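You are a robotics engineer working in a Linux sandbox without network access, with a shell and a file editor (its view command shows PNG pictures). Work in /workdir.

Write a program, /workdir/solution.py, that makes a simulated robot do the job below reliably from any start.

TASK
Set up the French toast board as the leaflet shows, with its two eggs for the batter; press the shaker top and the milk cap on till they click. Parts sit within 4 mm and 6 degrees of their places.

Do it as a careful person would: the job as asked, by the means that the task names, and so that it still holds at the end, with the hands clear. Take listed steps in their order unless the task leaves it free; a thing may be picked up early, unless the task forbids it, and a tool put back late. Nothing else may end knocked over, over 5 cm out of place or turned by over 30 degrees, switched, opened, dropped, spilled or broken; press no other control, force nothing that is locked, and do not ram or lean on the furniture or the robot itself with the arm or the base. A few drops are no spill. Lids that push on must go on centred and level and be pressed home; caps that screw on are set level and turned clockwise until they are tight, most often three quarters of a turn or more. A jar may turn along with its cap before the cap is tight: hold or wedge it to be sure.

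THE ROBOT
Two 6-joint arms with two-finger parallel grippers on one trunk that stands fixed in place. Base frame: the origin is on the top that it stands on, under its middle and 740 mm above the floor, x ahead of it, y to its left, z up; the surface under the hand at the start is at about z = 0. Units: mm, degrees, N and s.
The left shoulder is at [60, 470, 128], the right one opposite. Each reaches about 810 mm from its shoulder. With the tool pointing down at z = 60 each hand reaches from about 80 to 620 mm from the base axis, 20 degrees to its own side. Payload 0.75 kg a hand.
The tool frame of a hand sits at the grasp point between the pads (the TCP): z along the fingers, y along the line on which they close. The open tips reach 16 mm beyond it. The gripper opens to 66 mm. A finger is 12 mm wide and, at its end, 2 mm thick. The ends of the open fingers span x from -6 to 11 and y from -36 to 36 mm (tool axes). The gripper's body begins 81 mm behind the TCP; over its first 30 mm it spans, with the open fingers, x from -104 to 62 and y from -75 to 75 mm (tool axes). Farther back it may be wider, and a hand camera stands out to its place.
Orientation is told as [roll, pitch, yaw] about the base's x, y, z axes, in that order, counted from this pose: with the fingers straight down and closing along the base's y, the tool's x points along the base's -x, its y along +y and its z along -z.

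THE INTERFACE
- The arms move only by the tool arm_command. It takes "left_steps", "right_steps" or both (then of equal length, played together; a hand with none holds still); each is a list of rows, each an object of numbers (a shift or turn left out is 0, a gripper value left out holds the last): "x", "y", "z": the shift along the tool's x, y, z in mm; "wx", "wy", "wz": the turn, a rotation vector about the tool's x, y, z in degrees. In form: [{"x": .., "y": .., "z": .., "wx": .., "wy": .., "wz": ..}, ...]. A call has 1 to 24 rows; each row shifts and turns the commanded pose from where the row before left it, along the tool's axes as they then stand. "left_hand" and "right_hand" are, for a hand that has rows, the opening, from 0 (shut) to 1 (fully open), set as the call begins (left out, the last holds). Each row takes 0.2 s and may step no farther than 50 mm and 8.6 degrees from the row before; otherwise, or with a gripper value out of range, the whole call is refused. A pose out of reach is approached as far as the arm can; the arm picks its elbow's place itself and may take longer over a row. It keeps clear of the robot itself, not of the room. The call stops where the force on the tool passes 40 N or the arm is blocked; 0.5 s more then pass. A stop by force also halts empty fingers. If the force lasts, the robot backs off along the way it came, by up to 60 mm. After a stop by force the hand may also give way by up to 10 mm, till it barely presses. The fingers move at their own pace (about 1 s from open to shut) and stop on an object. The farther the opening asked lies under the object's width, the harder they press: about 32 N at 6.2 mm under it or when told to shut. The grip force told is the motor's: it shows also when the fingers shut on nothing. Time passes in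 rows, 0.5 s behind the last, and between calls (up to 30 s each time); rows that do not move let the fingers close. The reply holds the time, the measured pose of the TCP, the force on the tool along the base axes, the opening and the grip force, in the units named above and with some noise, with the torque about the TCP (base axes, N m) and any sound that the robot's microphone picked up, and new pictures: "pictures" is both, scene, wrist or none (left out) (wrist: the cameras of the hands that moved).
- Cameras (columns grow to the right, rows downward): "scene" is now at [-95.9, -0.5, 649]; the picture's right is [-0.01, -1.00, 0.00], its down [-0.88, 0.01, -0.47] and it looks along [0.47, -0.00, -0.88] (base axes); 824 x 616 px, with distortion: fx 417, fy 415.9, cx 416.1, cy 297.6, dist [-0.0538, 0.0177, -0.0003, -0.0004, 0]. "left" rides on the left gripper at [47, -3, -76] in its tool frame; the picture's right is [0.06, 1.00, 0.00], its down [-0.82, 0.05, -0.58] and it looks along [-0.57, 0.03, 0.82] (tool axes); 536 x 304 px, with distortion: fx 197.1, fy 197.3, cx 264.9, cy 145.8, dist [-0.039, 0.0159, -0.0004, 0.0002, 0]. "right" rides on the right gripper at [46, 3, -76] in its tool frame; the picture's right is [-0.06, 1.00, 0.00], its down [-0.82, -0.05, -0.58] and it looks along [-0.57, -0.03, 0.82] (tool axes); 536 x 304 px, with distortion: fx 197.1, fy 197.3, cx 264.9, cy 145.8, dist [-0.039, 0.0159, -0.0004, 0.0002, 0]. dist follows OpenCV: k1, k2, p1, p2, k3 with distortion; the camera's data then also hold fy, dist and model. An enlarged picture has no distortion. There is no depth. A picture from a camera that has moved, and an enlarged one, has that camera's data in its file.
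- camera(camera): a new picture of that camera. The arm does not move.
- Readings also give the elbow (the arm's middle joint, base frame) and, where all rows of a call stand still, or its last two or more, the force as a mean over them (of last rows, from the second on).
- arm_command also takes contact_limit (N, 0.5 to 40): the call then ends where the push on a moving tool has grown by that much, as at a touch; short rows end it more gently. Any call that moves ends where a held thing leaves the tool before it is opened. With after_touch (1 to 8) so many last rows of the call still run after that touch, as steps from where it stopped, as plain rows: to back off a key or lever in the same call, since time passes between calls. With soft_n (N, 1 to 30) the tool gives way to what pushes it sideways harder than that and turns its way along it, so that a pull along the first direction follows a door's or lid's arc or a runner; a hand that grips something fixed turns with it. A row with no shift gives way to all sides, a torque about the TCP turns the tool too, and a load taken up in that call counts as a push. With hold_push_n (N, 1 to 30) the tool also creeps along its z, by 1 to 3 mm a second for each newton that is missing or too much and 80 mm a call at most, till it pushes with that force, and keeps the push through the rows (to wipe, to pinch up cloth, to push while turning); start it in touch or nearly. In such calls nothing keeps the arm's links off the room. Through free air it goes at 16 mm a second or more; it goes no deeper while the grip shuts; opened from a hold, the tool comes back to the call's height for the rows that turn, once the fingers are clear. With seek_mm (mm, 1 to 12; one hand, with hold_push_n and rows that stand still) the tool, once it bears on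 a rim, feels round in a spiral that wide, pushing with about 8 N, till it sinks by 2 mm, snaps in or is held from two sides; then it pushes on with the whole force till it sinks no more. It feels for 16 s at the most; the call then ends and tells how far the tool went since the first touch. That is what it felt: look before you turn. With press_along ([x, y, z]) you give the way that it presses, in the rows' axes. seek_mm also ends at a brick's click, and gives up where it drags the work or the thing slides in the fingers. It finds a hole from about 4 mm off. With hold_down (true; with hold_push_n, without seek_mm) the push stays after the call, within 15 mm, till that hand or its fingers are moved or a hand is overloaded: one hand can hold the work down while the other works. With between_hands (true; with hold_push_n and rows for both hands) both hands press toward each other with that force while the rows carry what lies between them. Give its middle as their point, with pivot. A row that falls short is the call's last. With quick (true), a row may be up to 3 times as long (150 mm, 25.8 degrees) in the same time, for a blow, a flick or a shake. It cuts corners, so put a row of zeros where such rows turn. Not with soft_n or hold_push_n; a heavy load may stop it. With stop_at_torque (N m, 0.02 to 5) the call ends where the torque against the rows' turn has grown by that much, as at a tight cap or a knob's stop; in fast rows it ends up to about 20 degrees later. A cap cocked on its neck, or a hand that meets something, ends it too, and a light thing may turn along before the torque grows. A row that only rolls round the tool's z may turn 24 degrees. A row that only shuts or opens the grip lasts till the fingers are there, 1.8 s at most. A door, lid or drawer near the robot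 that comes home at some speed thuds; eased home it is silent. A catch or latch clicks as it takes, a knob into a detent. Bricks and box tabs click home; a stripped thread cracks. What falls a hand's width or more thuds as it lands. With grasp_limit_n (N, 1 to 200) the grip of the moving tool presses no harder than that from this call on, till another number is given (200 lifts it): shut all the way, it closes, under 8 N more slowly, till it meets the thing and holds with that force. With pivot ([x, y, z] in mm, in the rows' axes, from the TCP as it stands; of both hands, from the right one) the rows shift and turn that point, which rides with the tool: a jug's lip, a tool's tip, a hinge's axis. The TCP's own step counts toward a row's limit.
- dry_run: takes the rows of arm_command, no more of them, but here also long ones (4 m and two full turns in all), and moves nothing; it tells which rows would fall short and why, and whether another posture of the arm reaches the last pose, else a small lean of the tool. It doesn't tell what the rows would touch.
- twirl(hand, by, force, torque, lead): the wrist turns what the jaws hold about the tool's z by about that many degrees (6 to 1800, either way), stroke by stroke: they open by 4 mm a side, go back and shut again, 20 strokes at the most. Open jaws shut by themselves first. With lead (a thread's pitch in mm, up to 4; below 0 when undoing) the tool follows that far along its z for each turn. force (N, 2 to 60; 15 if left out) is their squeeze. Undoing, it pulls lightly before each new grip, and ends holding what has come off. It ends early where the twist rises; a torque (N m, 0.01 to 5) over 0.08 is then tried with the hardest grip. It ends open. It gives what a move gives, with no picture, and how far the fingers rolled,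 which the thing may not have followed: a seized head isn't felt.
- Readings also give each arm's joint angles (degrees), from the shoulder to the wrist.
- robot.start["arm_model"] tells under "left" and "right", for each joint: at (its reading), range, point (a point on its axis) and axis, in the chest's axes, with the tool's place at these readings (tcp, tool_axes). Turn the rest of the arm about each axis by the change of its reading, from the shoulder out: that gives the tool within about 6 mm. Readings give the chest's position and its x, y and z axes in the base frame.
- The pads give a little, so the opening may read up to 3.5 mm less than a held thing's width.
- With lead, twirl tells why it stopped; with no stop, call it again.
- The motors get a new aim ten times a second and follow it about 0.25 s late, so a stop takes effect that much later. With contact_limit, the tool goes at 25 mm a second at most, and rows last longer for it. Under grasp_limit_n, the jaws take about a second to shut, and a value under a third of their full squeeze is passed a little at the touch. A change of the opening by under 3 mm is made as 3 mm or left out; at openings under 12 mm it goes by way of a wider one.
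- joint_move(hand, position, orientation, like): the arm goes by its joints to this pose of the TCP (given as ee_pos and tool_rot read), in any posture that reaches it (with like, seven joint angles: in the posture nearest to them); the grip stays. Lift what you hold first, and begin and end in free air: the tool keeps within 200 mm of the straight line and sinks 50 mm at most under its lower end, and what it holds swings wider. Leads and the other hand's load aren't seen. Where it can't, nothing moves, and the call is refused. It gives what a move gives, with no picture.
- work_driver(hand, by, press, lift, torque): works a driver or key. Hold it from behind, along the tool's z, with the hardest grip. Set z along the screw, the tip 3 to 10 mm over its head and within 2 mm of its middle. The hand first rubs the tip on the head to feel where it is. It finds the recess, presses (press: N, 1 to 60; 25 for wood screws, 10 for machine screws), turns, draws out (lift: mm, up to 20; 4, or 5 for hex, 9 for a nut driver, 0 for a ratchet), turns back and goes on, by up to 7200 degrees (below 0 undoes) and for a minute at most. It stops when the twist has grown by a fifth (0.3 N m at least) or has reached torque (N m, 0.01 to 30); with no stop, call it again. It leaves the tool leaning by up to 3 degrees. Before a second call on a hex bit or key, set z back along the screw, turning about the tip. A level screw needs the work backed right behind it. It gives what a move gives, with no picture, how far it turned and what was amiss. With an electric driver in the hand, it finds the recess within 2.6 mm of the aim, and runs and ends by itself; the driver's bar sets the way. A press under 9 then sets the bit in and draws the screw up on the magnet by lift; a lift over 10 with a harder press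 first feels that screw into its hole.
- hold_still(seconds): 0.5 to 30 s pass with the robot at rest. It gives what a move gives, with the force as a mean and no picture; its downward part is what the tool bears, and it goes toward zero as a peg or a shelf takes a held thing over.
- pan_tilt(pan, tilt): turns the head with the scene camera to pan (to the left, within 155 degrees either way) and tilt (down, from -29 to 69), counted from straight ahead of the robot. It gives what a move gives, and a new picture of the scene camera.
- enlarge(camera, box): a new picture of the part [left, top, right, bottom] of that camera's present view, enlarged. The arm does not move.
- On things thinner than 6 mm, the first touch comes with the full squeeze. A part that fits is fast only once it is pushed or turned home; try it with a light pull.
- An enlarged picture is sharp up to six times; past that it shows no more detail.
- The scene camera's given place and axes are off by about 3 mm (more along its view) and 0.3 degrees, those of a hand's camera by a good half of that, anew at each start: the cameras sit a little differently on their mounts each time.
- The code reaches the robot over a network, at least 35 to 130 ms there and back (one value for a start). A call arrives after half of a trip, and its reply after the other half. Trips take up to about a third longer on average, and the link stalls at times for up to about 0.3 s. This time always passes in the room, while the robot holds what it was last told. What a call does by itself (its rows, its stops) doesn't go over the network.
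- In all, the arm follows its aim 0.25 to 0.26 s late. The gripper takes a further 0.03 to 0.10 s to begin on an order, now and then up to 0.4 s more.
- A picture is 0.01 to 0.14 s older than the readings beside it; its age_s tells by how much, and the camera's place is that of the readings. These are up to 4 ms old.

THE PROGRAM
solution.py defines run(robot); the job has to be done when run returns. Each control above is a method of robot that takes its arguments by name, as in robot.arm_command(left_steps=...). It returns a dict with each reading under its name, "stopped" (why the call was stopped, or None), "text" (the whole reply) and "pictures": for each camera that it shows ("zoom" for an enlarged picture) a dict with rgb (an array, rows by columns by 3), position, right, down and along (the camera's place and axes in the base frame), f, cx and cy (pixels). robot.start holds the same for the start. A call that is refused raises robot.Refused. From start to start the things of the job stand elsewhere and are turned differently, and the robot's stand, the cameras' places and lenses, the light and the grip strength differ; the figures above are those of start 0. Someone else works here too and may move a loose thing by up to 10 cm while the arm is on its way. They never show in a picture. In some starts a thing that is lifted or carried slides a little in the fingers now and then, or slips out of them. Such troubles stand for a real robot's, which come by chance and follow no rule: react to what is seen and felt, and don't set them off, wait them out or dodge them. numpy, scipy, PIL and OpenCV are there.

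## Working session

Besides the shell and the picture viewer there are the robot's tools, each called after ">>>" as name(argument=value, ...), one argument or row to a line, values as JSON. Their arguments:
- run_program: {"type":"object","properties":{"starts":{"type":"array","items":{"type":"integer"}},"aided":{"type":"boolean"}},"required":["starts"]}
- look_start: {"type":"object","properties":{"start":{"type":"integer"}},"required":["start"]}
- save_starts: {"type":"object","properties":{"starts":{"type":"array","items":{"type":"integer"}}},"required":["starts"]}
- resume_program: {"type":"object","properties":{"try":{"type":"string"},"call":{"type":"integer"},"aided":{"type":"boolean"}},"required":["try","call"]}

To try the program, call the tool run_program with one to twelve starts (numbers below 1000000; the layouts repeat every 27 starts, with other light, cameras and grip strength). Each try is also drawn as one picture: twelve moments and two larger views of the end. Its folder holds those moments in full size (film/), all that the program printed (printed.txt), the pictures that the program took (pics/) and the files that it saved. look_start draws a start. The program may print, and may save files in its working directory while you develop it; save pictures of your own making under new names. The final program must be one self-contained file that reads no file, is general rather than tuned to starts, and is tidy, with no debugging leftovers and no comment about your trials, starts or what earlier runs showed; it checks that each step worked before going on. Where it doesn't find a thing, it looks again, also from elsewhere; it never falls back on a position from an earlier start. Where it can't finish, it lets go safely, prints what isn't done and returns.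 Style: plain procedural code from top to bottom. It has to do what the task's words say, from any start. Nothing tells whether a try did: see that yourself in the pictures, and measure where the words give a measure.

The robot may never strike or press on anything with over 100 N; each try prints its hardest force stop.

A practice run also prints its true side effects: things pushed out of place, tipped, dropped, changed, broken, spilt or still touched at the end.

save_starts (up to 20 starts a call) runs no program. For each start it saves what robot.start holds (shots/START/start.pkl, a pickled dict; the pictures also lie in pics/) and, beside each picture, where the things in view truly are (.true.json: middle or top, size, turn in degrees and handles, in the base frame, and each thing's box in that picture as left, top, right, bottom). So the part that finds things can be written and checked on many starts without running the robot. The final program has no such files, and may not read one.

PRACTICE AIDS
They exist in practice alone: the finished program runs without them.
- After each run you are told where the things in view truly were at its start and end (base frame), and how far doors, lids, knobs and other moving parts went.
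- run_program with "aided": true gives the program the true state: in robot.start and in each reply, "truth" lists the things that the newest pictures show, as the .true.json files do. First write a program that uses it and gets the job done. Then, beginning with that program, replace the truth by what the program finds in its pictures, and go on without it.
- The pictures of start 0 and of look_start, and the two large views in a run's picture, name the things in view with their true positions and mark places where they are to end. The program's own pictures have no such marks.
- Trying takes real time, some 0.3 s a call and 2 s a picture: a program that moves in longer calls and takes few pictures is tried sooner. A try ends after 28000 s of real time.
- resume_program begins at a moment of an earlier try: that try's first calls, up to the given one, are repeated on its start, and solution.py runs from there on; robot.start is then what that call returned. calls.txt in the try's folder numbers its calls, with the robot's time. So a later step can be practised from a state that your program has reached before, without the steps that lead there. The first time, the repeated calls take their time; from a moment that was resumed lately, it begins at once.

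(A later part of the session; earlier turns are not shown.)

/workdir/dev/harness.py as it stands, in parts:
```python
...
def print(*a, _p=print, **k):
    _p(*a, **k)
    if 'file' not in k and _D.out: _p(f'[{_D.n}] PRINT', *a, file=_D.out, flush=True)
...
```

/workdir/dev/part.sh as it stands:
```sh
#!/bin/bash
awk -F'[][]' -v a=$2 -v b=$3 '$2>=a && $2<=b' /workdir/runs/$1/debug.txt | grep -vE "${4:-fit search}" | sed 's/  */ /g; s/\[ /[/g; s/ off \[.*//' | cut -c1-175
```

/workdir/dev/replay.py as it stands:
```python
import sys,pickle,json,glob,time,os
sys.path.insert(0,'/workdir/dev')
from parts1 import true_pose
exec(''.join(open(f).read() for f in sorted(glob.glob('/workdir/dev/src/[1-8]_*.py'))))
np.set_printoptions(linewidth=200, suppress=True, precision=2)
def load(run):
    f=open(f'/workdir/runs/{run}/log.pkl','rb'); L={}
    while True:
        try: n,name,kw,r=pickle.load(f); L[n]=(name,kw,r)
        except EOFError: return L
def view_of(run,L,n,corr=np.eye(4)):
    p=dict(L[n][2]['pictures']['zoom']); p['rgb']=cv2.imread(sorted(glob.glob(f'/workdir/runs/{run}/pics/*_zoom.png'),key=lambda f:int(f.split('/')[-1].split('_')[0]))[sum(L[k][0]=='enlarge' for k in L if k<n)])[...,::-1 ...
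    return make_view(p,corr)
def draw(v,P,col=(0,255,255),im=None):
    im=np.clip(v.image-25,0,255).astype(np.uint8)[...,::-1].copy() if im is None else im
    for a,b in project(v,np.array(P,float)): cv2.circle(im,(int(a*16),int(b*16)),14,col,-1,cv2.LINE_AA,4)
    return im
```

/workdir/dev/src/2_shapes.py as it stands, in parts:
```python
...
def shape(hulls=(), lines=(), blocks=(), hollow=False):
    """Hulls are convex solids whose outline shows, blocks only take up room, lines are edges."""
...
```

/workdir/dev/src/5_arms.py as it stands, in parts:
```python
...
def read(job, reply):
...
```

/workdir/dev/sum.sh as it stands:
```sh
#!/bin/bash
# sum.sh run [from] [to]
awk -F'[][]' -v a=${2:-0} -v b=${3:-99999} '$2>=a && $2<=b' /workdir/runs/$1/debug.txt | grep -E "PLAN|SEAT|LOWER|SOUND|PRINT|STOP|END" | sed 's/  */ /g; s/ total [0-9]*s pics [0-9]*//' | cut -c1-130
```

View /workdir/runs/019_start3/film.png

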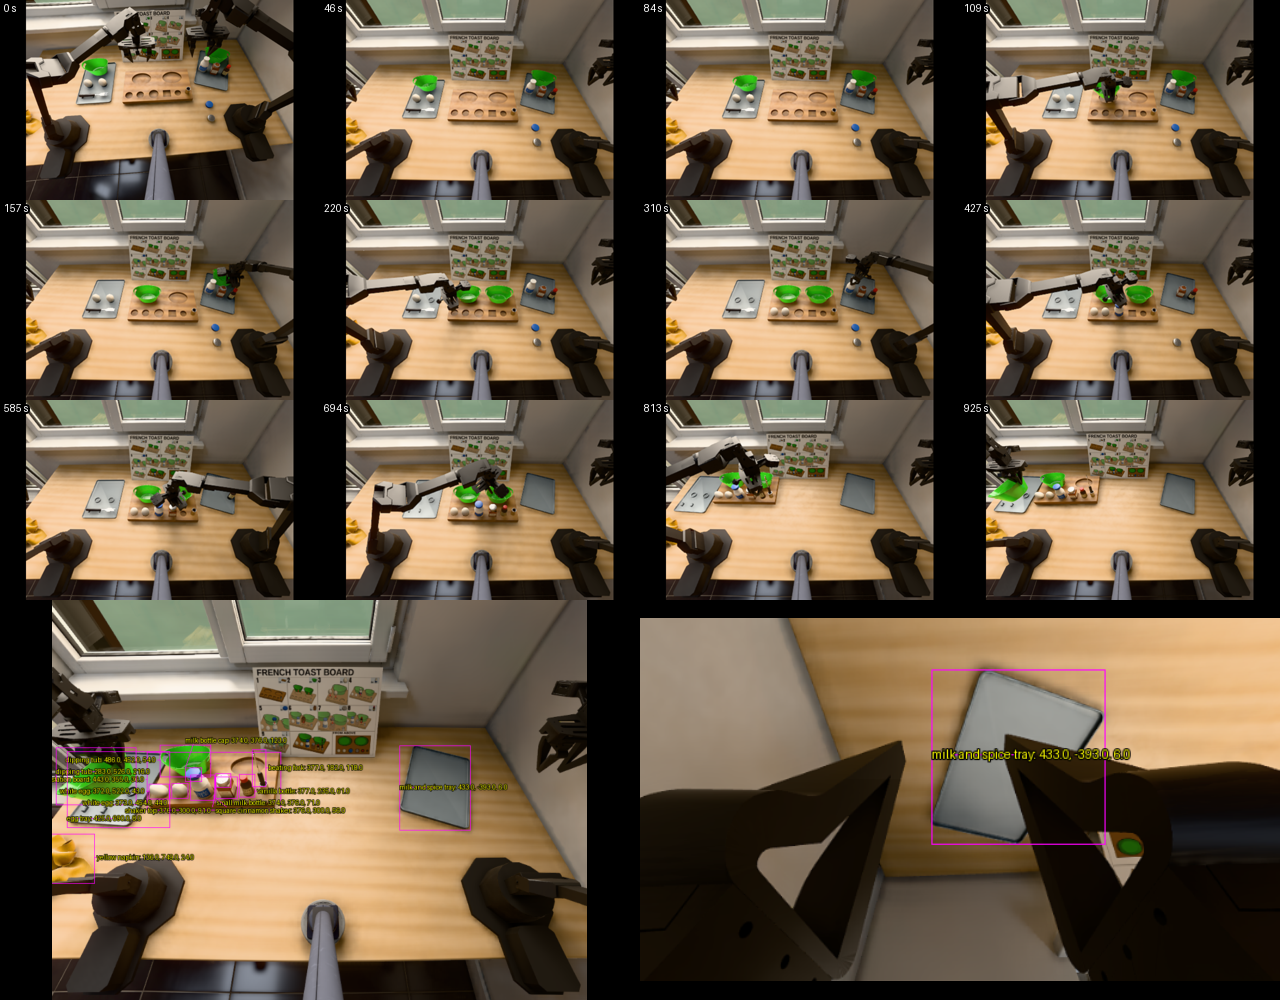

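```bash
cd /workdir/dev; ./part.sh 019_start13 150 185 "fit search| go "; echo; ./sum.sh 019_start20 130 | grep -v LOWER; grep "fit spot top" ../runs/019_start20/debug.txt | cut -c1-200 | head -n 5; echo; ./sum.sh 019_start9 550
```

```text
[152] SURVEY boa 0.89/1084 tra 0.83/469 tra 0.88/538 tub 0.90/460 tub 0.90/362 van 0.67/232 cap 0.90/135 sha 0.85/388 mil 0.80/344 egg 0.77/103 egg 0.76/57 for 0.83/331 top 0.
[152] SEAT tub [0.2 0.2 -1. 1.5 -1. -179.2] True False
[152] PLAN egg left gap 66 tilt 12 q [13. 5. 124. -3. 65. -5.] -> [42. 12. 111. -4. 71. -7.] 1.0s total 260s pics 61
[153] fingers (66,) gap 66.0 force 0.1
[156] cal left share 0.88 n 228 d [-2.2 -0.1 -0.1 0.2 0.2 -0. ]
[156] fit spot egg 1 share 1.00 n 48 d [-0.3 -0.3 0.1 0. 0. 0. ] [315.1 412.6 4.8] yaw -0.2 tilt 0.0 | e-t [-5.9 -0.3 0.8] yaw -91.0 tilt 0 z 4.0
[160] cal left share 0.00 n 0 d None
[160] fit spot egg 1 share 0.00 n 0 d None [315.1 412.6 4.8] yaw -0.2 tilt 0.0 | e-t [-5.9 -0.3 0.8] yaw -91.0 tilt 0 z 4.0
[161] fingers (66,) gap 66.0 force 0.0
[164] cal left share 0.00 n 0 d None
[165] PRINT Setback: the egg is not where it was
[169] SURVEY boa 0.89/1084 tra 0.83/469 tra 0.88/538 tub 0.90/460 tub 0.90/362 van 0.67/232 cap 0.90/135 sha 0.85/388 mil 0.81/344 egg 0.76/57 for 0.84/331 top 0.76/187
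[169] PLAN egg left gap 66 tilt 12 q [16. 4. 124. -6. 65. -16.] -> [44. 11. 112. -7. 70. -19.] 1.1s total 279s pics 68
[170] fingers (66,) gap 66.0 force 0.1
[173] cal left share 0.87 n 258 d [-0. 0.1 -0.2 0. 0.1 -0.1]
[173] fit spot egg 1 share 1.00 n 47 d [0.4 0. -0.4 -0. -0. -0. ] [315.5 412.7 4.7] yaw -0.2 tilt 0.0 | e-t [-5.5 -0.3 0.7] yaw -91.0 tilt 0 z 4.0
[177] cal left share 0.90 n 250 d [-0. 0.1 0.1 0. -0. -0.1]
[177] fit spot egg 1 share 1.00 n 50 d [-0. -0.1 0.1 -0. 0. -0. ] [315.5 412.6 4.8] yaw -0.2 tilt 0.0 | e-t [-5.5 -0.4 0.8] yaw -91.0 tilt 0 z 4.0
[180] cal left share 0.00 n 0 d None
[180] fit spot egg 1 share 0.00 n 0 d None [315.5 412.6 4.8] yaw -0.2 tilt 0.0 | e-t [-5.5 -0.4 0.8] yaw -91.0 tilt 0 z 4.0
[181] fingers (66,) gap 66.0 force 0.0
[184] cal left share 0.86 n 273 d [-0.1 -0.4 -0.2 -0. 0. -0.1]
[185] PRINT Setback: the egg is not where it was

[147] SEAT tub [-1.2 0.9 0.5 0.7 0.9 -0.7] True False
[147] PLAN egg left gap 66 tilt 22 q [ 10. 2. 131. 29. 44. -86.] -> [ 81. 49. 50. 3. 61. -11.] 1.4s
[162] STOPPED stopped in row 8 (left hand): the held thing left the tool; the commanded pose is now the measured one
[167] PRINT Setback: the left hand has lost its hold
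[171] PLAN egg left gap 66 tilt 30 q [ 3. 7. 128. 39. 54. 40.] -> [ 81. 49. 50. 3. 62. -10.] 0.7s
[247] SEAT egg [ -0.9 -0.5 0.2 -0.1 0.6 -59.7] True False
[247] PLAN egg None 4.0s
[247] PLAN egg right gap 66 tilt 12 q [ 68. 45. 58. 5. 66. -23.] -> [ 57. 6. 120. 15. 53. -87.] 1.2s
[247] PLAN egg left gap 66 tilt 0 q [ 35. 14. 111. -1. 58. -9.] -> [ 63. 25. 94. -1. 63. -12.] 1.2s
[293] SEAT egg [ 44.8 241.6 -15.9 -0.4 0.1 -30.3] False False
[293] PLAN egg right gap 66 tilt 12 q [ 69. 46. 58. 5. 67. -23.] -> [ 57. 6. 120. 15. 53. -87.] 1.4s
[344] SEAT egg [-0.8 -1.2 0.8 -0.2 0.1 14.9] True False
[344] PLAN milk right gap 57 tilt 0 q [ 20. 3. 109. 0. 68. 28.] -> [ 53. 8. 100. 0. 72. -37.] 1.1s
[389] SEAT milk [ -0.4 -0.1 0.7 -0.2 -0. -179.8] True False
[389] PLAN cap right gap 63 tilt 12 q [ 55. -8. 145. -5. 54. -17.] -> [ 58. 13. 92. -9. 84. -46.] 0.6s
[432] SEAT cap [ 0.1 -0.3 1.1 -0.1 -0.3 -150. ] True False
[452] SOUND snap F [-0.1, -1.0, 0.3] [0.4, 0.2, 18.3]
[461] SEAT cap [ -0.3 -0.1 -0.4 -0.2 -0.2 -150.2] True True
[461] PLAN shaker right gap 56 tilt 0 q [ 9. -0. 118. 0. 63. -14.] -> [45. 19. 90. 0. 72. 15.] 0.5s
[515] SEAT shaker [ 0. 0.3 0.9 -0.1 -0.1 0.1] True False
[515] PLAN top right gap 61.4 tilt 22 q [ 78. -7. 147. 2. 62. 2.] -> [35. 20. 89. 22. 76. 73.] 0.3s
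[524] PRINT Setback: the top is not where it was
[528] PLAN top right gap 61.4 tilt 22 q [ 78. -7. 147. 2. 62. 2.] -> [35. 20. 89. 23. 76. 73.] 0.3s
[537] PRINT Setback: the top is not where it was
[542] PLAN top right gap 61.4 tilt 22 q [ 78. -7. 147. 2. 62. 2.] -> [35. 20. 89. 23. 76. 73.] 0.3s
[558] PRINT Setback: the top is not where it was
[563] PLAN top right gap 61.4 tilt 22 q [ 78. -7. 147. 2. 62. 2.] -> [35. 20. 89. 23. 76. 73.] 0.3s
[606] SEAT top [ 0.5 -0.1 0.5 -1.3 0.7 -120.1] True False
[615] PRINT Setback: the top is not where it was
[619] SEAT top [ 0.7 -0.1 0.3 0.1 0.7 0. ] True False
[638] SOUND snap F [-0.6, -0.2, -0.4] [0.1, 1.0, 16.5]
[647] SEAT top [-0.5 -0. -0.1 0.2 1.3 0. ] True True
[647] PLAN vanilla right gap 44 tilt 0 q [ -3. -3. 120. 0. 63. -26.] -> [ 40. 27. 75. 0. 78. -80.] 0.9s
[695] SEAT vanilla [ 0.3 0.8 0.8 0.1 -0.2 0.5] True False
[695] PLAN fork None 0.3s
[695] PLAN fork None 0.4s
[695] PLAN fork None 0.4s
[695] PLAN fork right gap 36.6 tilt 15 q [ 76. 52. 48. -15. 77. 78.] -> [ 17. 28. 112. 105. 58. 40.] 0.5s
[695] PLAN fork None 0.3s
[695] PLAN fork None 0.4s
[695] PLAN fork None 0.4s
[695] PLAN fork right gap 36.6 tilt 15 q [ 80. 50. 53. -15. 76. 83.] -> [ 17. 28. 112. 105. 58. 40.] 0.6s
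[695] PLAN fork None 0.3s
[695] PLAN fork None 0.4s
[695] PLAN fork None 0.4s
[695] PLAN fork None 0.5s
[695] PLAN fork right gap 36.6 tilt 15 q [ 72. 56. 41. -14. 79. 74.] -> [ 17. 28. 112. 105. 58. 40.] 0.6s
[695] PLAN fork None 0.3s
[695] PLAN fork right gap 36.6 tilt 15 q [71. 58. 38. 14. 90. 70.] -> [ 17. 27. 112. 105. 58. -139.] 1.4s
[695] PLAN fork None 0.3s
[695] PLAN fork None 0.5s
[695] PLAN fork None 0.4s
[695] PLAN fork None 0.5s
[695] PLAN fork None 0.4s
[695] PLAN fork None 0.5s
[695] PLAN fork None 0.5s
[695] PLAN fork None 0.3s
[695] PLAN fork None 0.5s
[695] PLAN fork right gap 36.6 tilt 28 q [ 73. 56. 45. -28. 74. -101.] -> [ 15. 37. 82. 65. 77. -116.] 0.6s
[695] PLAN fork None 0.4s
[695] PLAN fork None 0.5s
[695] PLAN fork None 0.5s
[695] PLAN fork None 0.5s
[695] PLAN fork None 0.4s
[695] PLAN fork None 0.5s
[695] PLAN fork right gap 36.6 tilt 15 q [ 75. 53. 47. 15. 85. -107.] -> [ 17. 28. 112. 105. 58. 40.] 1.1s
[695] PLAN fork None 0.4s
[695] PLAN fork None 0.4s
[695] PLAN fork None 0.5s
[695] PLAN fork None 0.5s
[695] PLAN fork None 0.4s
[695] PLAN fork None 0.5s
[695] PLAN fork None 0.6s
[695] PLAN fork None 0.7s
[695] PLAN fork None 0.8s
[695] PLAN fork None 0.8s
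[695] PLAN fork None 1.0s
[695] PLAN fork None 0.4s
[695] PLAN fork None 0.5s
[695] PLAN fork right gap 36.6 tilt 52 q [ 75. 58. 51. -55. 68. 96.] -> [ 49. 25. 89. -42. 56. -95.] 0.6s
[695] PLAN fork None 0.3s
[695] PLAN fork None 0.4s
[695] PRINT Setback: there is no way to bring the fork to its place
[698] PLAN fork None 0.3s
[698] PLAN fork None 0.5s
[698] PLAN fork None 0.5s
[698] PLAN fork right gap 36.6 tilt 15 q [ 76. 52. 48. -15. 77. 78.] -> [ 17. 28. 112. 105. 58. 40.] 0.8s
[698] PLAN fork None 0.4s
[698] PLAN fork None 0.4s
[698] PLAN fork None 0.5s
[698] PLAN fork right gap 36.6 tilt 15 q [ 80. 50. 53. -15. 76. 83.] -> [ 17. 28. 112. 105. 58. 40.] 0.6s
[698] PLAN fork None 0.3s
[698] PLAN fork None 0.4s
[698] PLAN fork None 0.5s
[698] PLAN fork None 0.5s
[698] PLAN fork right gap 36.6 tilt 15 q [ 72. 56. 41. -14. 79. 74.] -> [ 17. 28. 112. 105. 58. 40.] 0.8s
[698] PLAN fork None 0.3s
[698] PLAN fork right gap 36.6 tilt 15 q [71. 58. 38. 14. 90. 70.] -> [ 17. 27. 112. 105. 58. -139.] 1.6s
[698] PLAN fork None 0.3s
[698] PLAN fork None 0.4s
[698] PLAN fork None 0.5s
[698] PLAN fork None 0.5s
[698] PLAN fork None 0.5s
[698] PLAN fork None 0.5s
[698] PLAN fork None 0.5s
[698] PLAN fork None 0.3s
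[698] PLAN fork None 0.4s
[698] PLAN fork right gap 36.6 tilt 28 q [ 73. 56. 45. -28. 74. -101.] -> [ 15. 37. 82. 65. 77. -116.] 0.6s
[698] PLAN fork None 0.4s
[698] PLAN fork None 0.5s
[698] PLAN fork None 0.5s
[698] PLAN fork None 0.5s
[698] PLAN fork None 0.4s
[698] PLAN fork None 0.5s
[698] PLAN fork right gap 36.6 tilt 15 q [ 75. 53. 47. 15. 85. -107.] -> [ 17. 28. 112. 105. 58. 40.] 1.9s
[698] PLAN fork None 0.7s
[698] PLAN fork None 1.0s
[698] PLAN fork None 0.7s
[698] PLAN fork None 0.5s
[698] PLAN fork None 0.4s
[698] PLAN fork None 0.5s
[698] PLAN fork None 0.5s
[698] PLAN fork None 0.5s
[698] PLAN fork None 0.5s
[698] PLAN fork None 0.4s
[698] PLAN fork None 0.5s
[698] PLAN fork None 0.3s
[698] PLAN fork None 0.4s
[698] PLAN fork right gap 36.6 tilt 52 q [ 75. 58. 51. -55. 68. 96.] -> [ 49. 25. 89. -42. 56. -95.] 0.6s
[698] PLAN fork None 0.3s
[698] PLAN fork None 0.4s
[698] PRINT Setback: there is no way to bring the fork to its place
[701] PLAN fork None 0.4s
[701] PLAN fork None 0.5s
[701] PLAN fork None 0.5s
[701] PLAN fork right gap 36.6 tilt 15 q [ 76. 52. 48. -15. 77. 78.] -> [ 17. 28. 112. 105. 58. 40.] 0.7s
[701] PLAN fork None 0.4s
[701] PLAN fork None 0.5s
[701] PLAN fork None 0.9s
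[701] PLAN fork right gap 36.6 tilt 15 q [ 80. 50. 53. -15. 76. 83.] -> [ 17. 28. 112. 105. 58. 40.] 0.7s
[701] PLAN fork None 0.4s
[701] PLAN fork None 0.4s
[701] PLAN fork None 0.4s
[701] PLAN fork None 0.5s
[701] PLAN fork right gap 36.6 tilt 15 q [ 72. 56. 41. -14. 79. 74.] -> [ 17. 28. 112. 105. 58. 40.] 0.6s
[701] PLAN fork None 0.4s
[701] PLAN fork right gap 36.6 tilt 15 q [71. 58. 38. 14. 90. 70.] -> [ 17. 27. 112. 105. 58. -139.] 1.5s
[701] PLAN fork None 0.4s
[701] PLAN fork None 0.5s
[701] PLAN fork None 0.5s
[701] PLAN fork None 0.5s
[701] PLAN fork None 0.4s
[701] PLAN fork None 0.5s
[701] PLAN fork None 0.5s
[701] PLAN fork None 0.3s
[701] PLAN fork None 0.4s
[701] PLAN fork right gap 36.6 tilt 28 q [ 73. 56. 45. -28. 74. -101.] -> [ 15. 37. 82. 65. 77. -116.] 0.6s
[701] PLAN fork None 0.4s
[701] PLAN fork None 0.4s
[701] PLAN fork None 0.5s
[701] PLAN fork None 0.5s
[701] PLAN fork None 0.4s
[701] PLAN fork None 0.5s
[701] PLAN fork right gap 36.6 tilt 15 q [ 75. 53. 47. 15. 85. -107.] -> [ 17. 28. 112. 105. 58. 40.] 1.0s
[701] PLAN fork None 0.4s
[701] PLAN fork None 0.4s
[701] PLAN fork None 0.5s
[701] PLAN fork None 0.5s
[701] PLAN fork None 0.4s
[701] PLAN fork None 0.5s
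[701] PLAN fork None 0.5s
[701] PLAN fork None 0.5s
[701] PLAN fork None 0.7s
[701] PLAN fork None 0.8s
[701] PLAN fork None 1.1s
[701] PLAN fork None 0.7s
[701] PLAN fork None 0.7s
[701] PLAN fork right gap 36.6 tilt 52 q [ 75. 58. 51. -55. 68. 96.] -> [ 49. 25. 89. -42. 56. -95.] 1.0s
[701] PLAN fork None 0.4s
[701] PLAN fork None 0.4s
[701] PRINT Setback: there is no way to bring the fork to its place
[704] PLAN fork None 0.4s
[704] PLAN fork None 0.6s
[704] PLAN fork None 0.5s
[704] PLAN fork right gap 36.6 tilt 15 q [ 76. 52. 48. -15. 77. 78.] -> [ 17. 28. 112. 105. 58. 40.] 0.6s
[704] PLAN fork None 0.4s
[704] PLAN fork None 0.5s
[704] PLAN fork None 0.5s
[704] PLAN fork right gap 36.6 tilt 15 q [ 80. 50. 53. -15. 76. 83.] -> [ 17. 28. 112. 105. 58. 40.] 0.7s
[704] PLAN fork None 0.4s
[704] PLAN fork None 0.4s
[704] PLAN fork None 0.4s
[704] PLAN fork None 0.6s
[704] PLAN fork right gap 36.6 tilt 15 q [ 72. 56. 41. -14. 79. 74.] -> [ 17. 28. 112. 105. 58. 40.] 0.6s
[704] PLAN fork None 0.4s
[704] PLAN fork right gap 36.6 tilt 15 q [71. 58. 38. 14. 90. 70.] -> [ 17. 27. 112. 105. 58. -139.] 1.5s
[704] PLAN fork None 0.4s
[704] PLAN fork None 0.5s
[704] PLAN fork None 0.5s
[704] PLAN fork None 0.5s
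[704] PLAN fork None 0.4s
[704] PLAN fork None 0.5s
[704] PLAN fork None 0.5s
[704] PLAN fork None 0.3s
[704] PLAN fork None 0.4s
[704] PLAN fork right gap 36.6 tilt 28 q [ 73. 56. 45. -28. 74. -101.] -> [ 15. 37. 82. 65. 77. -116.] 0.6s
[704] PLAN fork None 0.4s
[704] PLAN fork None 0.5s
[704] PLAN fork None 0.5s
[704] PLAN fork None 0.5s
[704] PLAN fork None 0.4s
[704] PLAN fork None 0.5s
[704] PLAN fork right gap 36.6 tilt 15 q [ 75. 53. 47. 15. 85. -107.] -> [ 17. 28. 112. 105. 58. 40.] 1.1s
[704] PLAN fork None 0.4s
[704] PLAN fork None 0.5s
[704] PLAN fork None 0.5s
[704] PLAN fork None 0.5s
[704] PLAN fork None 0.4s
[704] PLAN fork None 0.5s
[704] PLAN fork None 0.5s
[704] PLAN fork None 0.5s
[704] PLAN fork None 0.5s
[704] PLAN fork None 0.4s
[704] PLAN fork None 0.5s
[704] PLAN fork None 0.3s
[704] PLAN fork None 0.4s
[704] PLAN fork right gap 36.6 tilt 52 q [ 75. 58. 51. -55. 68. 96.] -> [ 49. 25. 89. -42. 56. -95.] 0.7s
[704] PLAN fork None 0.4s
[704] PLAN fork None 0.4s
[704] PRINT Setback: there is no way to bring the fork to its place
[707] PLAN fork None 0.4s
[707] PLAN fork None 0.4s
[707] PLAN fork None 0.5s
[707] PLAN fork right gap 36.6 tilt 15 q [ 76. 52. 48. -15. 77. 78.] -> [ 17. 28. 112. 105. 58. 40.] 0.6s
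[707] PLAN fork None 0.4s
[707] PLAN fork None 0.5s
[707] PLAN fork None 0.5s
[707] PLAN fork right gap 36.6 tilt 15 q [ 80. 50. 53. -15. 76. 83.] -> [ 17. 28. 112. 105. 58. 40.] 0.7s
[707] PLAN fork None 0.5s
[707] PLAN fork None 0.4s
[707] PLAN fork None 0.4s
[707] PLAN fork None 0.5s
[707] PLAN fork right gap 36.6 tilt 15 q [ 72. 56. 41. -14. 79. 74.] -> [ 17. 28. 112. 105. 58. 40.] 0.7s
[707] PLAN fork None 0.4s
[707] PLAN fork right gap 36.6 tilt 15 q [71. 58. 38. 14. 90. 70.] -> [ 17. 27. 112. 105. 58. -139.] 1.6s
[707] PLAN fork None 0.4s
[707] PLAN fork None 0.5s
[707] PLAN fork None 0.5s
[707] PLAN fork None 0.5s
[707] PLAN fork None 0.5s
[707] PLAN fork None 0.5s
[707] PLAN fork None 0.5s
[707] PLAN fork None 0.4s
[707] PLAN fork None 0.6s
[707] PLAN fork right gap 36.6 tilt 28 q [ 73. 56. 45. -28. 74. -101.] -> [ 15. 37. 82. 65. 77. -116.] 1.1s
[707] PLAN fork None 0.8s
[707] PLAN fork None 1.0s
[707] PLAN fork None 0.9s
[707] PLAN fork None 0.5s
[707] PLAN fork None 0.4s
[707] PLAN fork None 0.5s
[707] PLAN fork right gap 36.6 tilt 15 q [ 75. 53. 47. 15. 85. -107.] -> [ 17. 28. 112. 105. 58. 40.] 1.0s
[707] PLAN fork None 0.3s
[707] PLAN fork None 0.4s
[707] PLAN fork None 0.5s
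[707] PLAN fork None 0.5s
[707] PLAN fork None 0.4s
[707] PLAN fork None 0.4s
[707] PLAN fork None 0.4s
[707] PLAN fork None 0.4s
[707] PLAN fork None 0.5s
[707] PLAN fork None 0.4s
[707] PLAN fork None 0.5s
[707] PLAN fork None 0.3s
[707] PLAN fork None 0.4s
[707] PLAN fork right gap 36.6 tilt 52 q [ 75. 58. 51. -55. 68. 96.] -> [ 49. 25. 89. -42. 56. -95.] 0.6s
[707] PLAN fork None 0.3s
[707] PLAN fork None 0.4s
[707] PRINT Setback: there is no way to bring the fork to its place
[710] PLAN fork None 0.4s
[710] PLAN fork None 0.4s
[710] PLAN fork None 0.5s
[710] PLAN fork right gap 36.6 tilt 15 q [ 76. 52. 48. -15. 77. 78.] -> [ 17. 28. 112. 105. 58. 40.] 0.6s
[710] PLAN fork None 0.4s
[710] PLAN fork None 0.5s
[710] PLAN fork None 0.5s
[710] PLAN fork right gap 36.6 tilt 15 q [ 80. 50. 53. -15. 76. 83.] -> [ 17. 28. 112. 105. 58. 40.] 0.6s
[710] PLAN fork None 0.4s
[710] PLAN fork None 0.4s
[710] PLAN fork None 0.4s
[710] PLAN fork None 0.5s
[710] PLAN fork right gap 36.6 tilt 15 q [ 72. 56. 41. -14. 79. 74.] -> [ 17. 28. 112. 105. 58. 40.] 0.6s
[710] PLAN fork None 0.4s
[710] PLAN fork right gap 36.6 tilt 15 q [71. 58. 38. 14. 90. 70.] -> [ 17. 27. 112. 105. 58. -139.] 1.5s
[710] PLAN fork None 0.4s
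[710] PLAN fork None 0.5s
[710] PLAN fork None 0.5s
[710] PLAN fork None 0.5s
[710] PLAN fork None 0.4s
[710] PLAN fork None 0.5s
[710] PLAN fork None 0.5s
[710] PLAN fork None 0.3s
[710] PLAN fork None 0.4s
[710] PLAN fork right gap 36.6 tilt 28 q [ 73. 56. 45. -28. 74. -101.] -> [ 15. 37. 82. 65. 77. -116.] 0.5s
[710] PLAN fork None 0.3s
[710] PLAN fork None 0.4s
[710] PLAN fork None 0.5s
[710] PLAN fork None 0.5s
[710] PLAN fork None 0.4s
[710] PLAN fork None 0.5s
[710] PLAN fork right gap 36.6 tilt 15 q [ 75. 53. 47. 15. 85. -107.] -> [ 17. 28. 112. 105. 58. 40.] 1.0s
[710] PLAN fork None 0.3s
[710] PLAN fork None 0.4s
[710] PLAN fork None 0.4s
[710] PLAN fork None 0.4s
[710] PLAN fork None 0.4s
[710] PLAN fork None 0.4s
[710] PLAN fork None 0.4s
[710] PLAN fork None 0.4s
[710] PLAN fork None 0.5s
[710] PLAN fork None 0.4s
[710] PLAN fork None 0.5s
[710] PLAN fork None 0.3s
[710] PLAN fork None 0.4s
[710] PLAN fork right gap 36.6 tilt 52 q [ 75. 58. 51. -55. 68. 96.] -> [ 49. 25. 89. -42. 56. -95.] 0.6s
[710] PLAN fork None 0.4s
[710] PLAN fork None 0.4s
[710] PRINT Setback: there is no way to bring the fork to its place
[713] PRINT Not done: fork
[713] END 1154s pics 225
[519]   fit spot top 1 share 0.00 n 0 d None [  83.8 -337.1   -1.2] yaw 0.2 tilt 0.0 | e-t [ 4.8 -1.1 -1. ] yaw 46.0 tilt 0 z 0.0
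[532]   fit spot top 1 share 0.00 n 0 d None [  84.  -337.4   -1.7] yaw 0.5 tilt 0.0 | e-t [ 5.  -1.4 -1.5] yaw 46.0 tilt 0 z 0.0
[546]   fit spot top 1 share 0.98 n 83 d [ 0.1  0.5  1.2  0.  -0.  -0. ] [  84.1 -337.    -0.7] yaw 0.3 tilt 0.0 | e-t [ 5.1 -1.  -0.5] yaw 46.0 tilt 0 z 0.0
[550]   fit spot top 1 share 0.97 n 87 d [-0.  -0.1  0.4  0.  -0.   0. ] [  84.1 -337.1   -0.2] yaw 0.4 tilt 0.0 | e-t [ 5.1 -1.1 -0. ] yaw 46.0 tilt 0 z 0.0
[553]   fit spot top 1 share 0.00 n 0 d None [  84.1 -337.1   -0.2] yaw 0.4 tilt 0.0 | e-t [ 5.1 -1.1 -0. ] yaw 46.0 tilt 0 z 0.0

[560] LOWER -0.4
[569] SEAT vanilla [ 0.4 -0.6 -0.6 0. 0. 179.8] True False
[569] PLAN fork left gap 36.6 tilt 52 q [ 50. 20. 123. -34. 83. 151.] -> [ 76. 45. 54. -12. 44. -163.] 2.7s
[622] LOWER 2.2
[656] PLAN fork right gap 25.6 tilt 41 q [ -5. 16. 123. 11. 81. -18.] -> [ 81. -1. 136. -71. 52. 121.] 0.9s
[665] PRINT Setback: the fork is not where it was
[693] PLAN fork None 0.4s
[693] PLAN fork right gap 36.6 tilt 15 q [ 78. 47. 57. -3. 90. -13.] -> [ 26. 7. 151. 113. 65. -159.] 0.6s
[693] PLAN fork None 0.4s
[693] PLAN fork None 2.1s
[693] PLAN fork None 2.0s
[693] PLAN fork None 0.4s
[693] PLAN fork left gap 36.6 tilt 52 q [ 72. 23. 120. 128. 20. -143.] -> [ 68. 47. 50. 18. 51. 146.] 0.8s
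[693] PLAN fork None 0.4s
[693] PLAN fork None 10.7s
[693] PLAN fork None 0.4s
[693] PLAN fork left gap 36.6 tilt 52 q [ 66. 14. 137. 132. 28. -152.] -> [ 68. 47. 50. 18. 51. 146.] 0.8s
[693] PLAN fork None 0.4s
[693] PLAN fork None 2.3s
[693] PLAN fork right gap 36.6 tilt 28 q [ 74. 25. 103. 17. 27. -30.] -> [ 29. -2. 148. 100. 49. 38.] 0.7s
[693] PLAN fork None 0.4s
[693] PLAN fork right gap 36.6 tilt 28 q [ 77. 41. 73. -6. 94. -13.] -> [ 30. -3. 148. 100. 48. -140.] 0.5s
[693] PLAN fork None 0.4s
[693] PLAN fork right gap 36.6 tilt 45 q [ 90. 11. 137. -95. 30. 130.] -> [ 36. -9. 140. 67. 36. 77.] 0.8s
[693] PLAN fork None 0.4s
[693] PLAN fork right gap 36.6 tilt 28 q [ 68. 8. 129. 33. 19. -53.] -> [ 29. -2. 148. 100. 49. 38.] 0.8s
[693] PLAN fork None 0.3s
[693] PLAN fork left gap 36.6 tilt 52 q [ 62. 10. 144. 130. 32. -154.] -> [ 68. 47. 50. 18. 51. 146.] 0.8s
[693] PLAN fork None 0.4s
[693] PLAN fork None 7.9s
[693] PLAN fork None 0.5s
[693] PLAN fork right gap 36.6 tilt 15 q [ 77. 37. 77. 5. 52. -17.] -> [ 73. 3. 159. -143. 61. -11.] 1.5s
[693] PLAN fork None 0.4s
[693] PLAN fork left gap 36.6 tilt 52 q [ 76. 17. 132. 146. 23. -158.] -> [ 75. 44. 55. -12. 44. -163.] 2.0s
[693] PLAN fork None 0.4s
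[693] PLAN fork right gap 36.6 tilt 52 q [ 75. 17. 132. 149. 23. -161.] -> [ 40. -9. 136. 50. 36. 96.] 0.6s
[693] PLAN fork None 0.4s
[693] PLAN fork None 0.4s
[693] PLAN fork None 2.4s
[693] PLAN fork right gap 36.6 tilt 28 q [ 77. 12. 124. 21. 18. -32.] -> [ 29. -2. 148. 100. 49. 38.] 0.8s
[693] PLAN fork None 0.4s
[693] PLAN fork left gap 36.6 tilt 52 q [ 74. 13. 140. 146. 27. -160.] -> [ 68. 47. 50. 18. 51. 146.] 1.1s
[693] PLAN fork None 0.4s
[693] PLAN fork None 0.7s
[693] PLAN fork None 0.4s
[693] PLAN fork None 0.7s
[693] PLAN fork None 0.8s
[693] PLAN fork right gap 36.6 tilt 45 q [ 98. 11. 136. -87. 34. 129.] -> [ 36. -9. 140. 67. 36. 77.] 1.0s
[693] PLAN fork None 0.9s
[693] PLAN fork right gap 36.6 tilt 28 q [ 75. 6. 132. 27. 16. -40.] -> [ 29. -2. 148. 100. 49. 38.] 1.1s
[693] PLAN fork None 0.8s
[693] PLAN fork left gap 36.6 tilt 52 q [ 71. 9. 148. 145. 30. -162.] -> [ 68. 47. 50. 18. 51. 146.] 0.9s
[693] PLAN fork None 0.4s
[693] PLAN fork None 7.0s
[693] PLAN fork None 0.4s
[693] PLAN fork None 0.4s
[693] PLAN fork left gap 36.6 tilt 52 q [ 75. 33. 102. 108. 14. -119.] -> [ 68. 47. 50. 18. 51. 146.] 0.5s
[693] PLAN fork None 0.4s
[693] PLAN fork right gap 36.6 tilt 28 q [ 82. 4. 135. -44. 24. 74.] -> [ 29. -2. 148. 100. 49. 38.] 0.6s
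[693] PLAN fork None 0.4s
[693] PLAN fork right gap 36.6 tilt 28 q [ 64. 3. 137. 40. 19. -62.] -> [ 29. -2. 148. 100. 49. 38.] 0.6s
[693] PLAN fork None 0.4s
[693] PLAN fork left gap 25.6 tilt 52 q [ 57. 7. 151. 127. 35. -156.] -> [ 68. 47. 50. 18. 51. 146.] 0.8s
[693] PLAN fork None 0.4s
[693] PLAN fork left gap 36.6 tilt 52 q [ 94. 9. 148. -114. 39. 153.] -> [ 68. 47. 50. 18. 51. 146.] 1.3s
[693] PLAN fork None 0.4s
[693] PLAN fork None 6.1s
[693] PLAN fork right gap 36.6 tilt 28 q [ 77. 37. 80. 11. 36. -22.] -> [ 29. -2. 148. 100. 49. 38.] 1.0s
[693] PLAN fork None 0.8s
[693] PRINT Setback: there is no way to bring the fork to its place
[696] SEAT fork [ 62.8 186.2 -20.5 91.4 12.5 -8. ] False False
[696] PLAN fork None 0.4s
[696] PLAN fork right gap 36.6 tilt 15 q [ 78. 47. 57. -3. 90. -13.] -> [ 26. 7. 151. 113. 65. -159.] 0.7s
[696] PLAN fork None 0.4s
[696] PLAN fork None 2.3s
[696] PLAN fork None 2.8s
[696] PLAN fork None 0.4s
[696] PLAN fork left gap 36.6 tilt 52 q [ 72. 23. 120. 128. 20. -143.] -> [ 68. 47. 50. 18. 51. 146.] 0.7s
[696] PLAN fork None 0.4s
[696] PLAN fork None 7.0s
[696] PLAN fork None 0.4s
[696] PLAN fork left gap 36.6 tilt 52 q [ 66. 14. 137. 132. 28. -152.] -> [ 68. 47. 50. 18. 51. 146.] 0.9s
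[696] PLAN fork None 0.4s
[696] PLAN fork None 2.4s
[696] PLAN fork right gap 36.6 tilt 28 q [ 74. 25. 103. 17. 27. -30.] -> [ 29. -2. 148. 100. 49. 38.] 0.8s
[696] PLAN fork None 0.4s
[696] PLAN fork right gap 36.6 tilt 28 q [ 77. 41. 73. -6. 94. -13.] -> [ 30. -3. 148. 100. 48. -140.] 0.5s
[696] PLAN fork None 0.4s
[696] PLAN fork right gap 36.6 tilt 45 q [ 90. 11. 137. -95. 30. 130.] -> [ 36. -9. 140. 67. 36. 77.] 1.0s
[696] PLAN fork None 0.4s
[696] PLAN fork right gap 36.6 tilt 28 q [ 68. 8. 129. 33. 19. -53.] -> [ 29. -2. 148. 100. 49. 38.] 0.9s
[696] PLAN fork None 0.4s
[696] PLAN fork left gap 36.6 tilt 52 q [ 62. 10. 144. 130. 32. -154.] -> [ 68. 47. 50. 18. 51. 146.] 0.9s
[696] PLAN fork None 0.4s
[696] PLAN fork None 8.3s
[696] PLAN fork None 0.5s
[696] PLAN fork right gap 36.6 tilt 15 q [ 77. 37. 77. 5. 52. -17.] -> [ 73. 3. 159. -143. 61. -11.] 1.4s
[696] PLAN fork None 0.4s
[696] PLAN fork left gap 36.6 tilt 52 q [ 76. 17. 132. 146. 23. -158.] -> [ 75. 44. 55. -12. 44. -163.] 1.9s
[696] PLAN fork None 0.4s
[696] PLAN fork right gap 36.6 tilt 52 q [ 75. 17. 132. 149. 23. -161.] -> [ 40. -9. 136. 50. 36. 96.] 0.6s
[696] PLAN fork None 0.4s
[696] PLAN fork None 0.4s
[696] PLAN fork None 2.3s
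[696] PLAN fork right gap 36.6 tilt 28 q [ 77. 12. 124. 21. 18. -32.] -> [ 29. -2. 148. 100. 49. 38.] 0.8s
[696] PLAN fork None 0.4s
[696] PLAN fork left gap 36.6 tilt 52 q [ 74. 13. 140. 146. 27. -160.] -> [ 68. 47. 50. 18. 51. 146.] 1.1s
[696] PLAN fork None 0.4s
[696] PLAN fork None 0.6s
[696] PLAN fork None 0.4s
[696] PLAN fork None 0.4s
[696] PLAN fork None 0.4s
[696] PLAN fork right gap 36.6 tilt 45 q [ 98. 11. 136. -87. 34. 129.] -> [ 36. -9. 140. 67. 36. 77.] 0.5s
[696] PLAN fork None 0.4s
[696] PLAN fork right gap 36.6 tilt 28 q [ 75. 6. 132. 27. 16. -40.] -> [ 29. -2. 148. 100. 49. 38.] 0.6s
[696] PLAN fork None 0.4s
[696] PLAN fork left gap 36.6 tilt 52 q [ 71. 9. 148. 145. 30. -162.] -> [ 68. 47. 50. 18. 51. 146.] 0.5s
[696] PLAN fork None 0.4s
[696] PLAN fork None 7.6s
[696] PLAN fork None 0.5s
[696] PLAN fork None 0.5s
[696] PLAN fork left gap 36.6 tilt 52 q [ 75. 33. 102. 108. 14. -119.] -> [ 68. 47. 50. 18. 51. 146.] 0.5s
[696] PLAN fork None 0.4s
[696] PLAN fork right gap 36.6 tilt 28 q [ 82. 4. 135. -44. 24. 74.] -> [ 29. -2. 148. 100. 49. 38.] 0.7s
[696] PLAN fork None 0.4s
[696] PLAN fork right gap 36.6 tilt 28 q [ 64. 3. 137. 40. 19. -62.] -> [ 29. -2. 148. 100. 49. 38.] 0.7s
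[696] PLAN fork None 0.4s
[696] PLAN fork left gap 25.6 tilt 52 q [ 57. 7. 151. 127. 35. -156.] -> [ 68. 47. 50. 18. 51. 146.] 0.9s
[696] PLAN fork None 0.4s
[696] PLAN fork left gap 36.6 tilt 52 q [ 94. 9. 148. -114. 39. 153.] -> [ 68. 47. 50. 18. 51. 146.] 1.4s
[696] PLAN fork None 0.4s
[696] PLAN fork None 10.8s
[696] PLAN fork right gap 36.6 tilt 28 q [ 77. 37. 80. 11. 36. -22.] -> [ 29. -2. 148. 100. 49. 38.] 2.0s
[696] PLAN fork None 0.8s
[696] PRINT Setback: there is no way to bring the fork to its place
[699] SEAT fork [ 62.8 186.2 -20.5 91.4 12.5 -8. ] False False
[699] PRINT Not done: fork
[699] END 1110s pics 211
```

```bash
cd /workdir/dev; sed -i 's/| cut -c1-130/| cut -c1-130 | grep -v "PLAN.*None" | uniq | head -n 60/' sum.sh; sed -i 's/| cut -c1-175/| cut -c1-175 | head -n 70/' part.sh; python - <<'E'
exec(open('replay.py').read())
L=load('019_start13')
for n in (155,156,159,160,163,164):
    name,kw,r=L[n]; print(n,name,kw,r['left_ee_pos'],r['left_tool_rot'],{k:np.round(v,3).tolist() for k,v in r['pictures'].get('zoom',{}).items() if k in('position','right','down','along','f','cx','cy')})
E
```

```text
155 hold_still {'seconds': 0.5} [327.5, 417.6, 89.4] [1.7, 14.4, -19.5] {}Traceback (most recent call last):
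  File "<stdin>", line 4, in <module>
KeyError: 'left_ee_pos'
```

```bash
cd /workdir/dev; python - <<'E'
exec(open('replay.py').read())
L=load('019_start13')
for n in (155,156,159,160,163,164):
    name,kw,r=L[n]; print(n,name,r.get('left_ee_pos'),r.get('left_tool_rot'),{k:np.round(v,3).tolist() for k,v in r['pictures'].get('zoom',{}).items() if k!='rgb' and k!='model'}, r['text'][:200] if name=='enlarge' else '')
E
```

```text
155 hold_still [327.5, 417.6, 89.4] [1.7, 14.4, -19.5] {} 
156 enlarge None None {'position': [300.8, 421.2, 174.9], 'right': [0.286, 0.957, 0.044], 'down': [0.891, -0.282, 0.356], 'along': [0.353, -0.063, -0.934], 'f': 234.4, 'cx': 264.4, 'cy': 177.7, 'age_s': 0.041} 1.19 times; it has an f, cx and cy of its own
159 hold_still [324.5, 416.3, 83.2] [1.7, 14.0, -19.4] {} 
160 enlarge None None {'position': [297.5, 419.9, 168.6], 'right': [0.284, 0.958, 0.043], 'down': [0.889, -0.28, 0.362], 'along': [0.359, -0.065, -0.931], 'f': 234.4, 'cx': 264.4, 'cy': 177.7, 'age_s': 0.049} 1.19 times; it has an f, cx and cy of its own
163 hold_still [321.6, 416.8, 130.6] [1.7, 14.2, -18.9] {} 
164 enlarge None None {'position': [294.7, 419.9, 216.1], 'right': [0.276, 0.96, 0.043], 'down': [0.893, -0.272, 0.359], 'along': [0.357, -0.061, -0.932], 'f': 234.4, 'cx': 264.4, 'cy': 177.7, 'age_s': 0.039} 1.19 times; it has an f, cx and cy of its own
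```

```bash
cd /workdir/dev; ./part.sh 019_start9 572 657 " go |SURVEY" | grep -v "search" | head -n 32; grep "fit search fork" ../runs/019_start9/debug.txt | awk -F'[][]' '$2>600 && $2<657' | awk '{print $1,$7,$9}' | tr '\n' ';'; rm -f a.png; cd ../runs/019_start9; python - <<'E'
import cv2,numpy as np,glob
fs=[f for f in sorted(glob.glob('o06[0-3]*_fit.jpg'))+sorted(glob.glob('o059*_fit.jpg'))]
print(fs)
ims=[cv2.imread(f) for f in fs]; ims=[(f,i) for f,i in zip(fs,ims) if i.shape[1]>1000]
cv2.imwrite('/workdir/dev/a.png',np.vstack([ims[-1][1],ims[0][1]])); print(ims[-1][0],ims[0][0])
E
```

```text
[573] cal left share 0.90 n 78 d [2. 0.1 0.3 0.1 -0.3 -0.2]
[573] fit spot fork 1 share 0.87 n 39 d [-2.7 -0. 0.3 -0. 0. -0.3] [287.7 436.2 18.1] yaw -5.5 tilt 90.0 | e-t [4.5 -0.5 0. ] yaw 175.0 tilt 90 z 9.0
[578] cal left share 0.90 n 80 d [0.5 0. 0.1 0. -0. -0. ]
[578] fit spot fork 1 share 0.89 n 43 d [-0.2 -0.4 0.3 -0. 0. 0. ] [287.5 435.7 18.3] yaw -5.0 tilt 90.0 | e-t [4.4 -0.9 0.3] yaw 175.0 tilt 90 z 9.0
[581] cal left share 0.86 n 14 d [0.1 -0. 0.3 0. 0. -0. ]
[581] fit spot fork 1 share 0.84 n 63 d [-0.2 -2.1 0.5 -0.1 0. 0.1] [287.2 433.6 18.7] yaw -4.3 tilt 89.9 | e-t [4.2 -3. 0.9] yaw 175.0 tilt 90 z 9.0
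[586] fingers (0, 200) gap 13.7 force 33.2
[596] cal left share 0.83 n 225 d [0.3 -0.5 -0.5 0.1 -0.1 0.1]
[597] fit check_hold fork 2 share 0.59 n 240 d [0.7 -0.6 -1.6 0.6 0.1 -5.2] [265.7 -177.8 138.3] yaw 109.9 tilt 0.7 | e-t [3.6 -0.8 2.3] yaw -78.0 tilt 1 z 136.0
[597] fit check_hold fork 2 share 0.77 n 229 d [0.5 -0.5 -2.3 0.3 0.3 -13.4] [265.3 -178. 137.6] yaw 101.8 tilt 0.4 | e-t [3.5 -0.5 1.6] yaw -78.0 tilt 1 z 136.0
[597] fit check_hold fork 2 share 0.77 n 229 d [-0. 0. -0. 0. 0. -0.1] [265.3 -178. 137.6] yaw 101.7 tilt 0.4 | e-t [3.5 -0.5 1.6] yaw -78.0 tilt 1 z 136.0
[601] cal left share 0.86 n 245 d [0.2 0.2 -1.4 0.2 0. 0.1]
[602] fit check_hold fork 2 share 0.73 n 180 d [0. 0.3 -0.3 0. -0.5 -0.2] [268.3 -178.6 84.6] yaw 115.4 tilt 0.5 | e-t [3.7 -0.1 2.6] yaw -64.0 tilt 0 z 82.0
[602] fit check_hold fork 2 share 0.74 n 176 d [0.1 0.4 -0.2 0.1 -0.5 -0.2] [268.3 -178.5 84.7] yaw 115.3 tilt 0.5 | e-t [3.7 -0.1 2.7] yaw -64.0 tilt 0 z 82.0
[602] fit check_hold fork 2 share 0.75 n 176 d [0. 0.1 0.1 0. -0. -0. ] [268.4 -178.5 84.7] yaw 115.3 tilt 0.6 | e-t [3.6 -0. 2.7] yaw -64.0 tilt 0 z 82.0
[622] LOWER 2.2
[623] fingers (36.6,) gap 36.3 force 0.0
[626] cal left share 0.83 n 353 d [0.1 0. 0.3 0. -0. 0. ]
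[628] fit measure fork 2 share 0.47 n 391 d [0.8 2.5 0. 0.3 -1.2 -0.2] [267.6 -174.6 32.6] yaw 115.4 tilt 1.1 | e-t [4.1 -1.2 2.5] yaw -75.0 tilt 0 z 30.0
[632] fit survey fork 2 share 0.44 n 376 d [0.5 1.8 0.3 -1. -0.2 3.8] [267.7 -176.6 30.6] yaw -90.7 tilt 1.0 | e-t [4.4 -1.1 0.6] yaw -75.0 tilt 0 z 30.0
[642] cal left share 0.66 n 84 d [-0.2 -0.5 -0.1 -0.1 0. -0. ]
[645] cal left share 0.62 n 208 d [0.2 0. 0.3 -0. -0.1 -0. ]
[648] cal left share 0.80 n 424 d [-0.3 0.5 -0.2 -0. 0. 0. ]
[651] cal left share 0.68 n 251 d [-0.2 0.1 -0.2 0. 0.1 -0.1]
[655] cal right share 0.85 n 140 d [0.3 0.2 0.5 0.1 -0. 0. ]
[633] 0.19 188;[634] 0.22 180;[635] 0.42 266;[635] 0.41 292;[636] 0.62 84;[636] 0.59 108;[637] 0.21 345;[638] 0.36 338;[639] 0.19 350;[642] 0.34 92;[642] 0.32 81;[642] 0.27 91;[642] 0.29 101;[642] 0.14 56;[642] 0.32 62;[642] 0.29 126;[645] 0.20 82;[645] 0.20 80;[645] 0.25 68;[645] 0.20 82;[645] 0.27 44;[645] 0.27 79;[645] 0.48 64;[645] 0.64 55;[648] 0.00 0;[648] 0.54 27;[648] 0.61 27;[648] 0.57 30;[648] 0.56 29;[648] 0.40 99;[648] 0.42 56;[648] 0.48 56;[648] 0.00 0;[648] 0.34 52;[651] 0.45 34;[651] 0.48 34;[651] 0.41 24;[651] 0.00 19;[651] 0.76 21;[651] 0.35 20;[651] 0.35 27;[651] 0.45 25;[651] 0.51 25;[651] 0.00 0;[651] 0.00 0;[655] 0.42 94;[655] 0.48 94;[655] 0.19 92;[655] 0.27 82;[655] 0.32 63;[655] 0.27 95;[655] 0.42 77;[655] 0.71 83;[655] 0.44 85;[655] 0.82 84;['o0602_fit.jpg', 'o0628_fit.jpg', 'o0632_fit.jpg', 'o0633_fit.jpg', 'o0634_fit.jpg', 'o0635_fit.jpg', 'o0636_fit.jpg', 'o0637_fit.jpg', 'o0638_fit.jpg', 'o0639_fit.jpg', 'o0597_fit.jpg']
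o0597_fit.jpg o0602_fit.jpg
```

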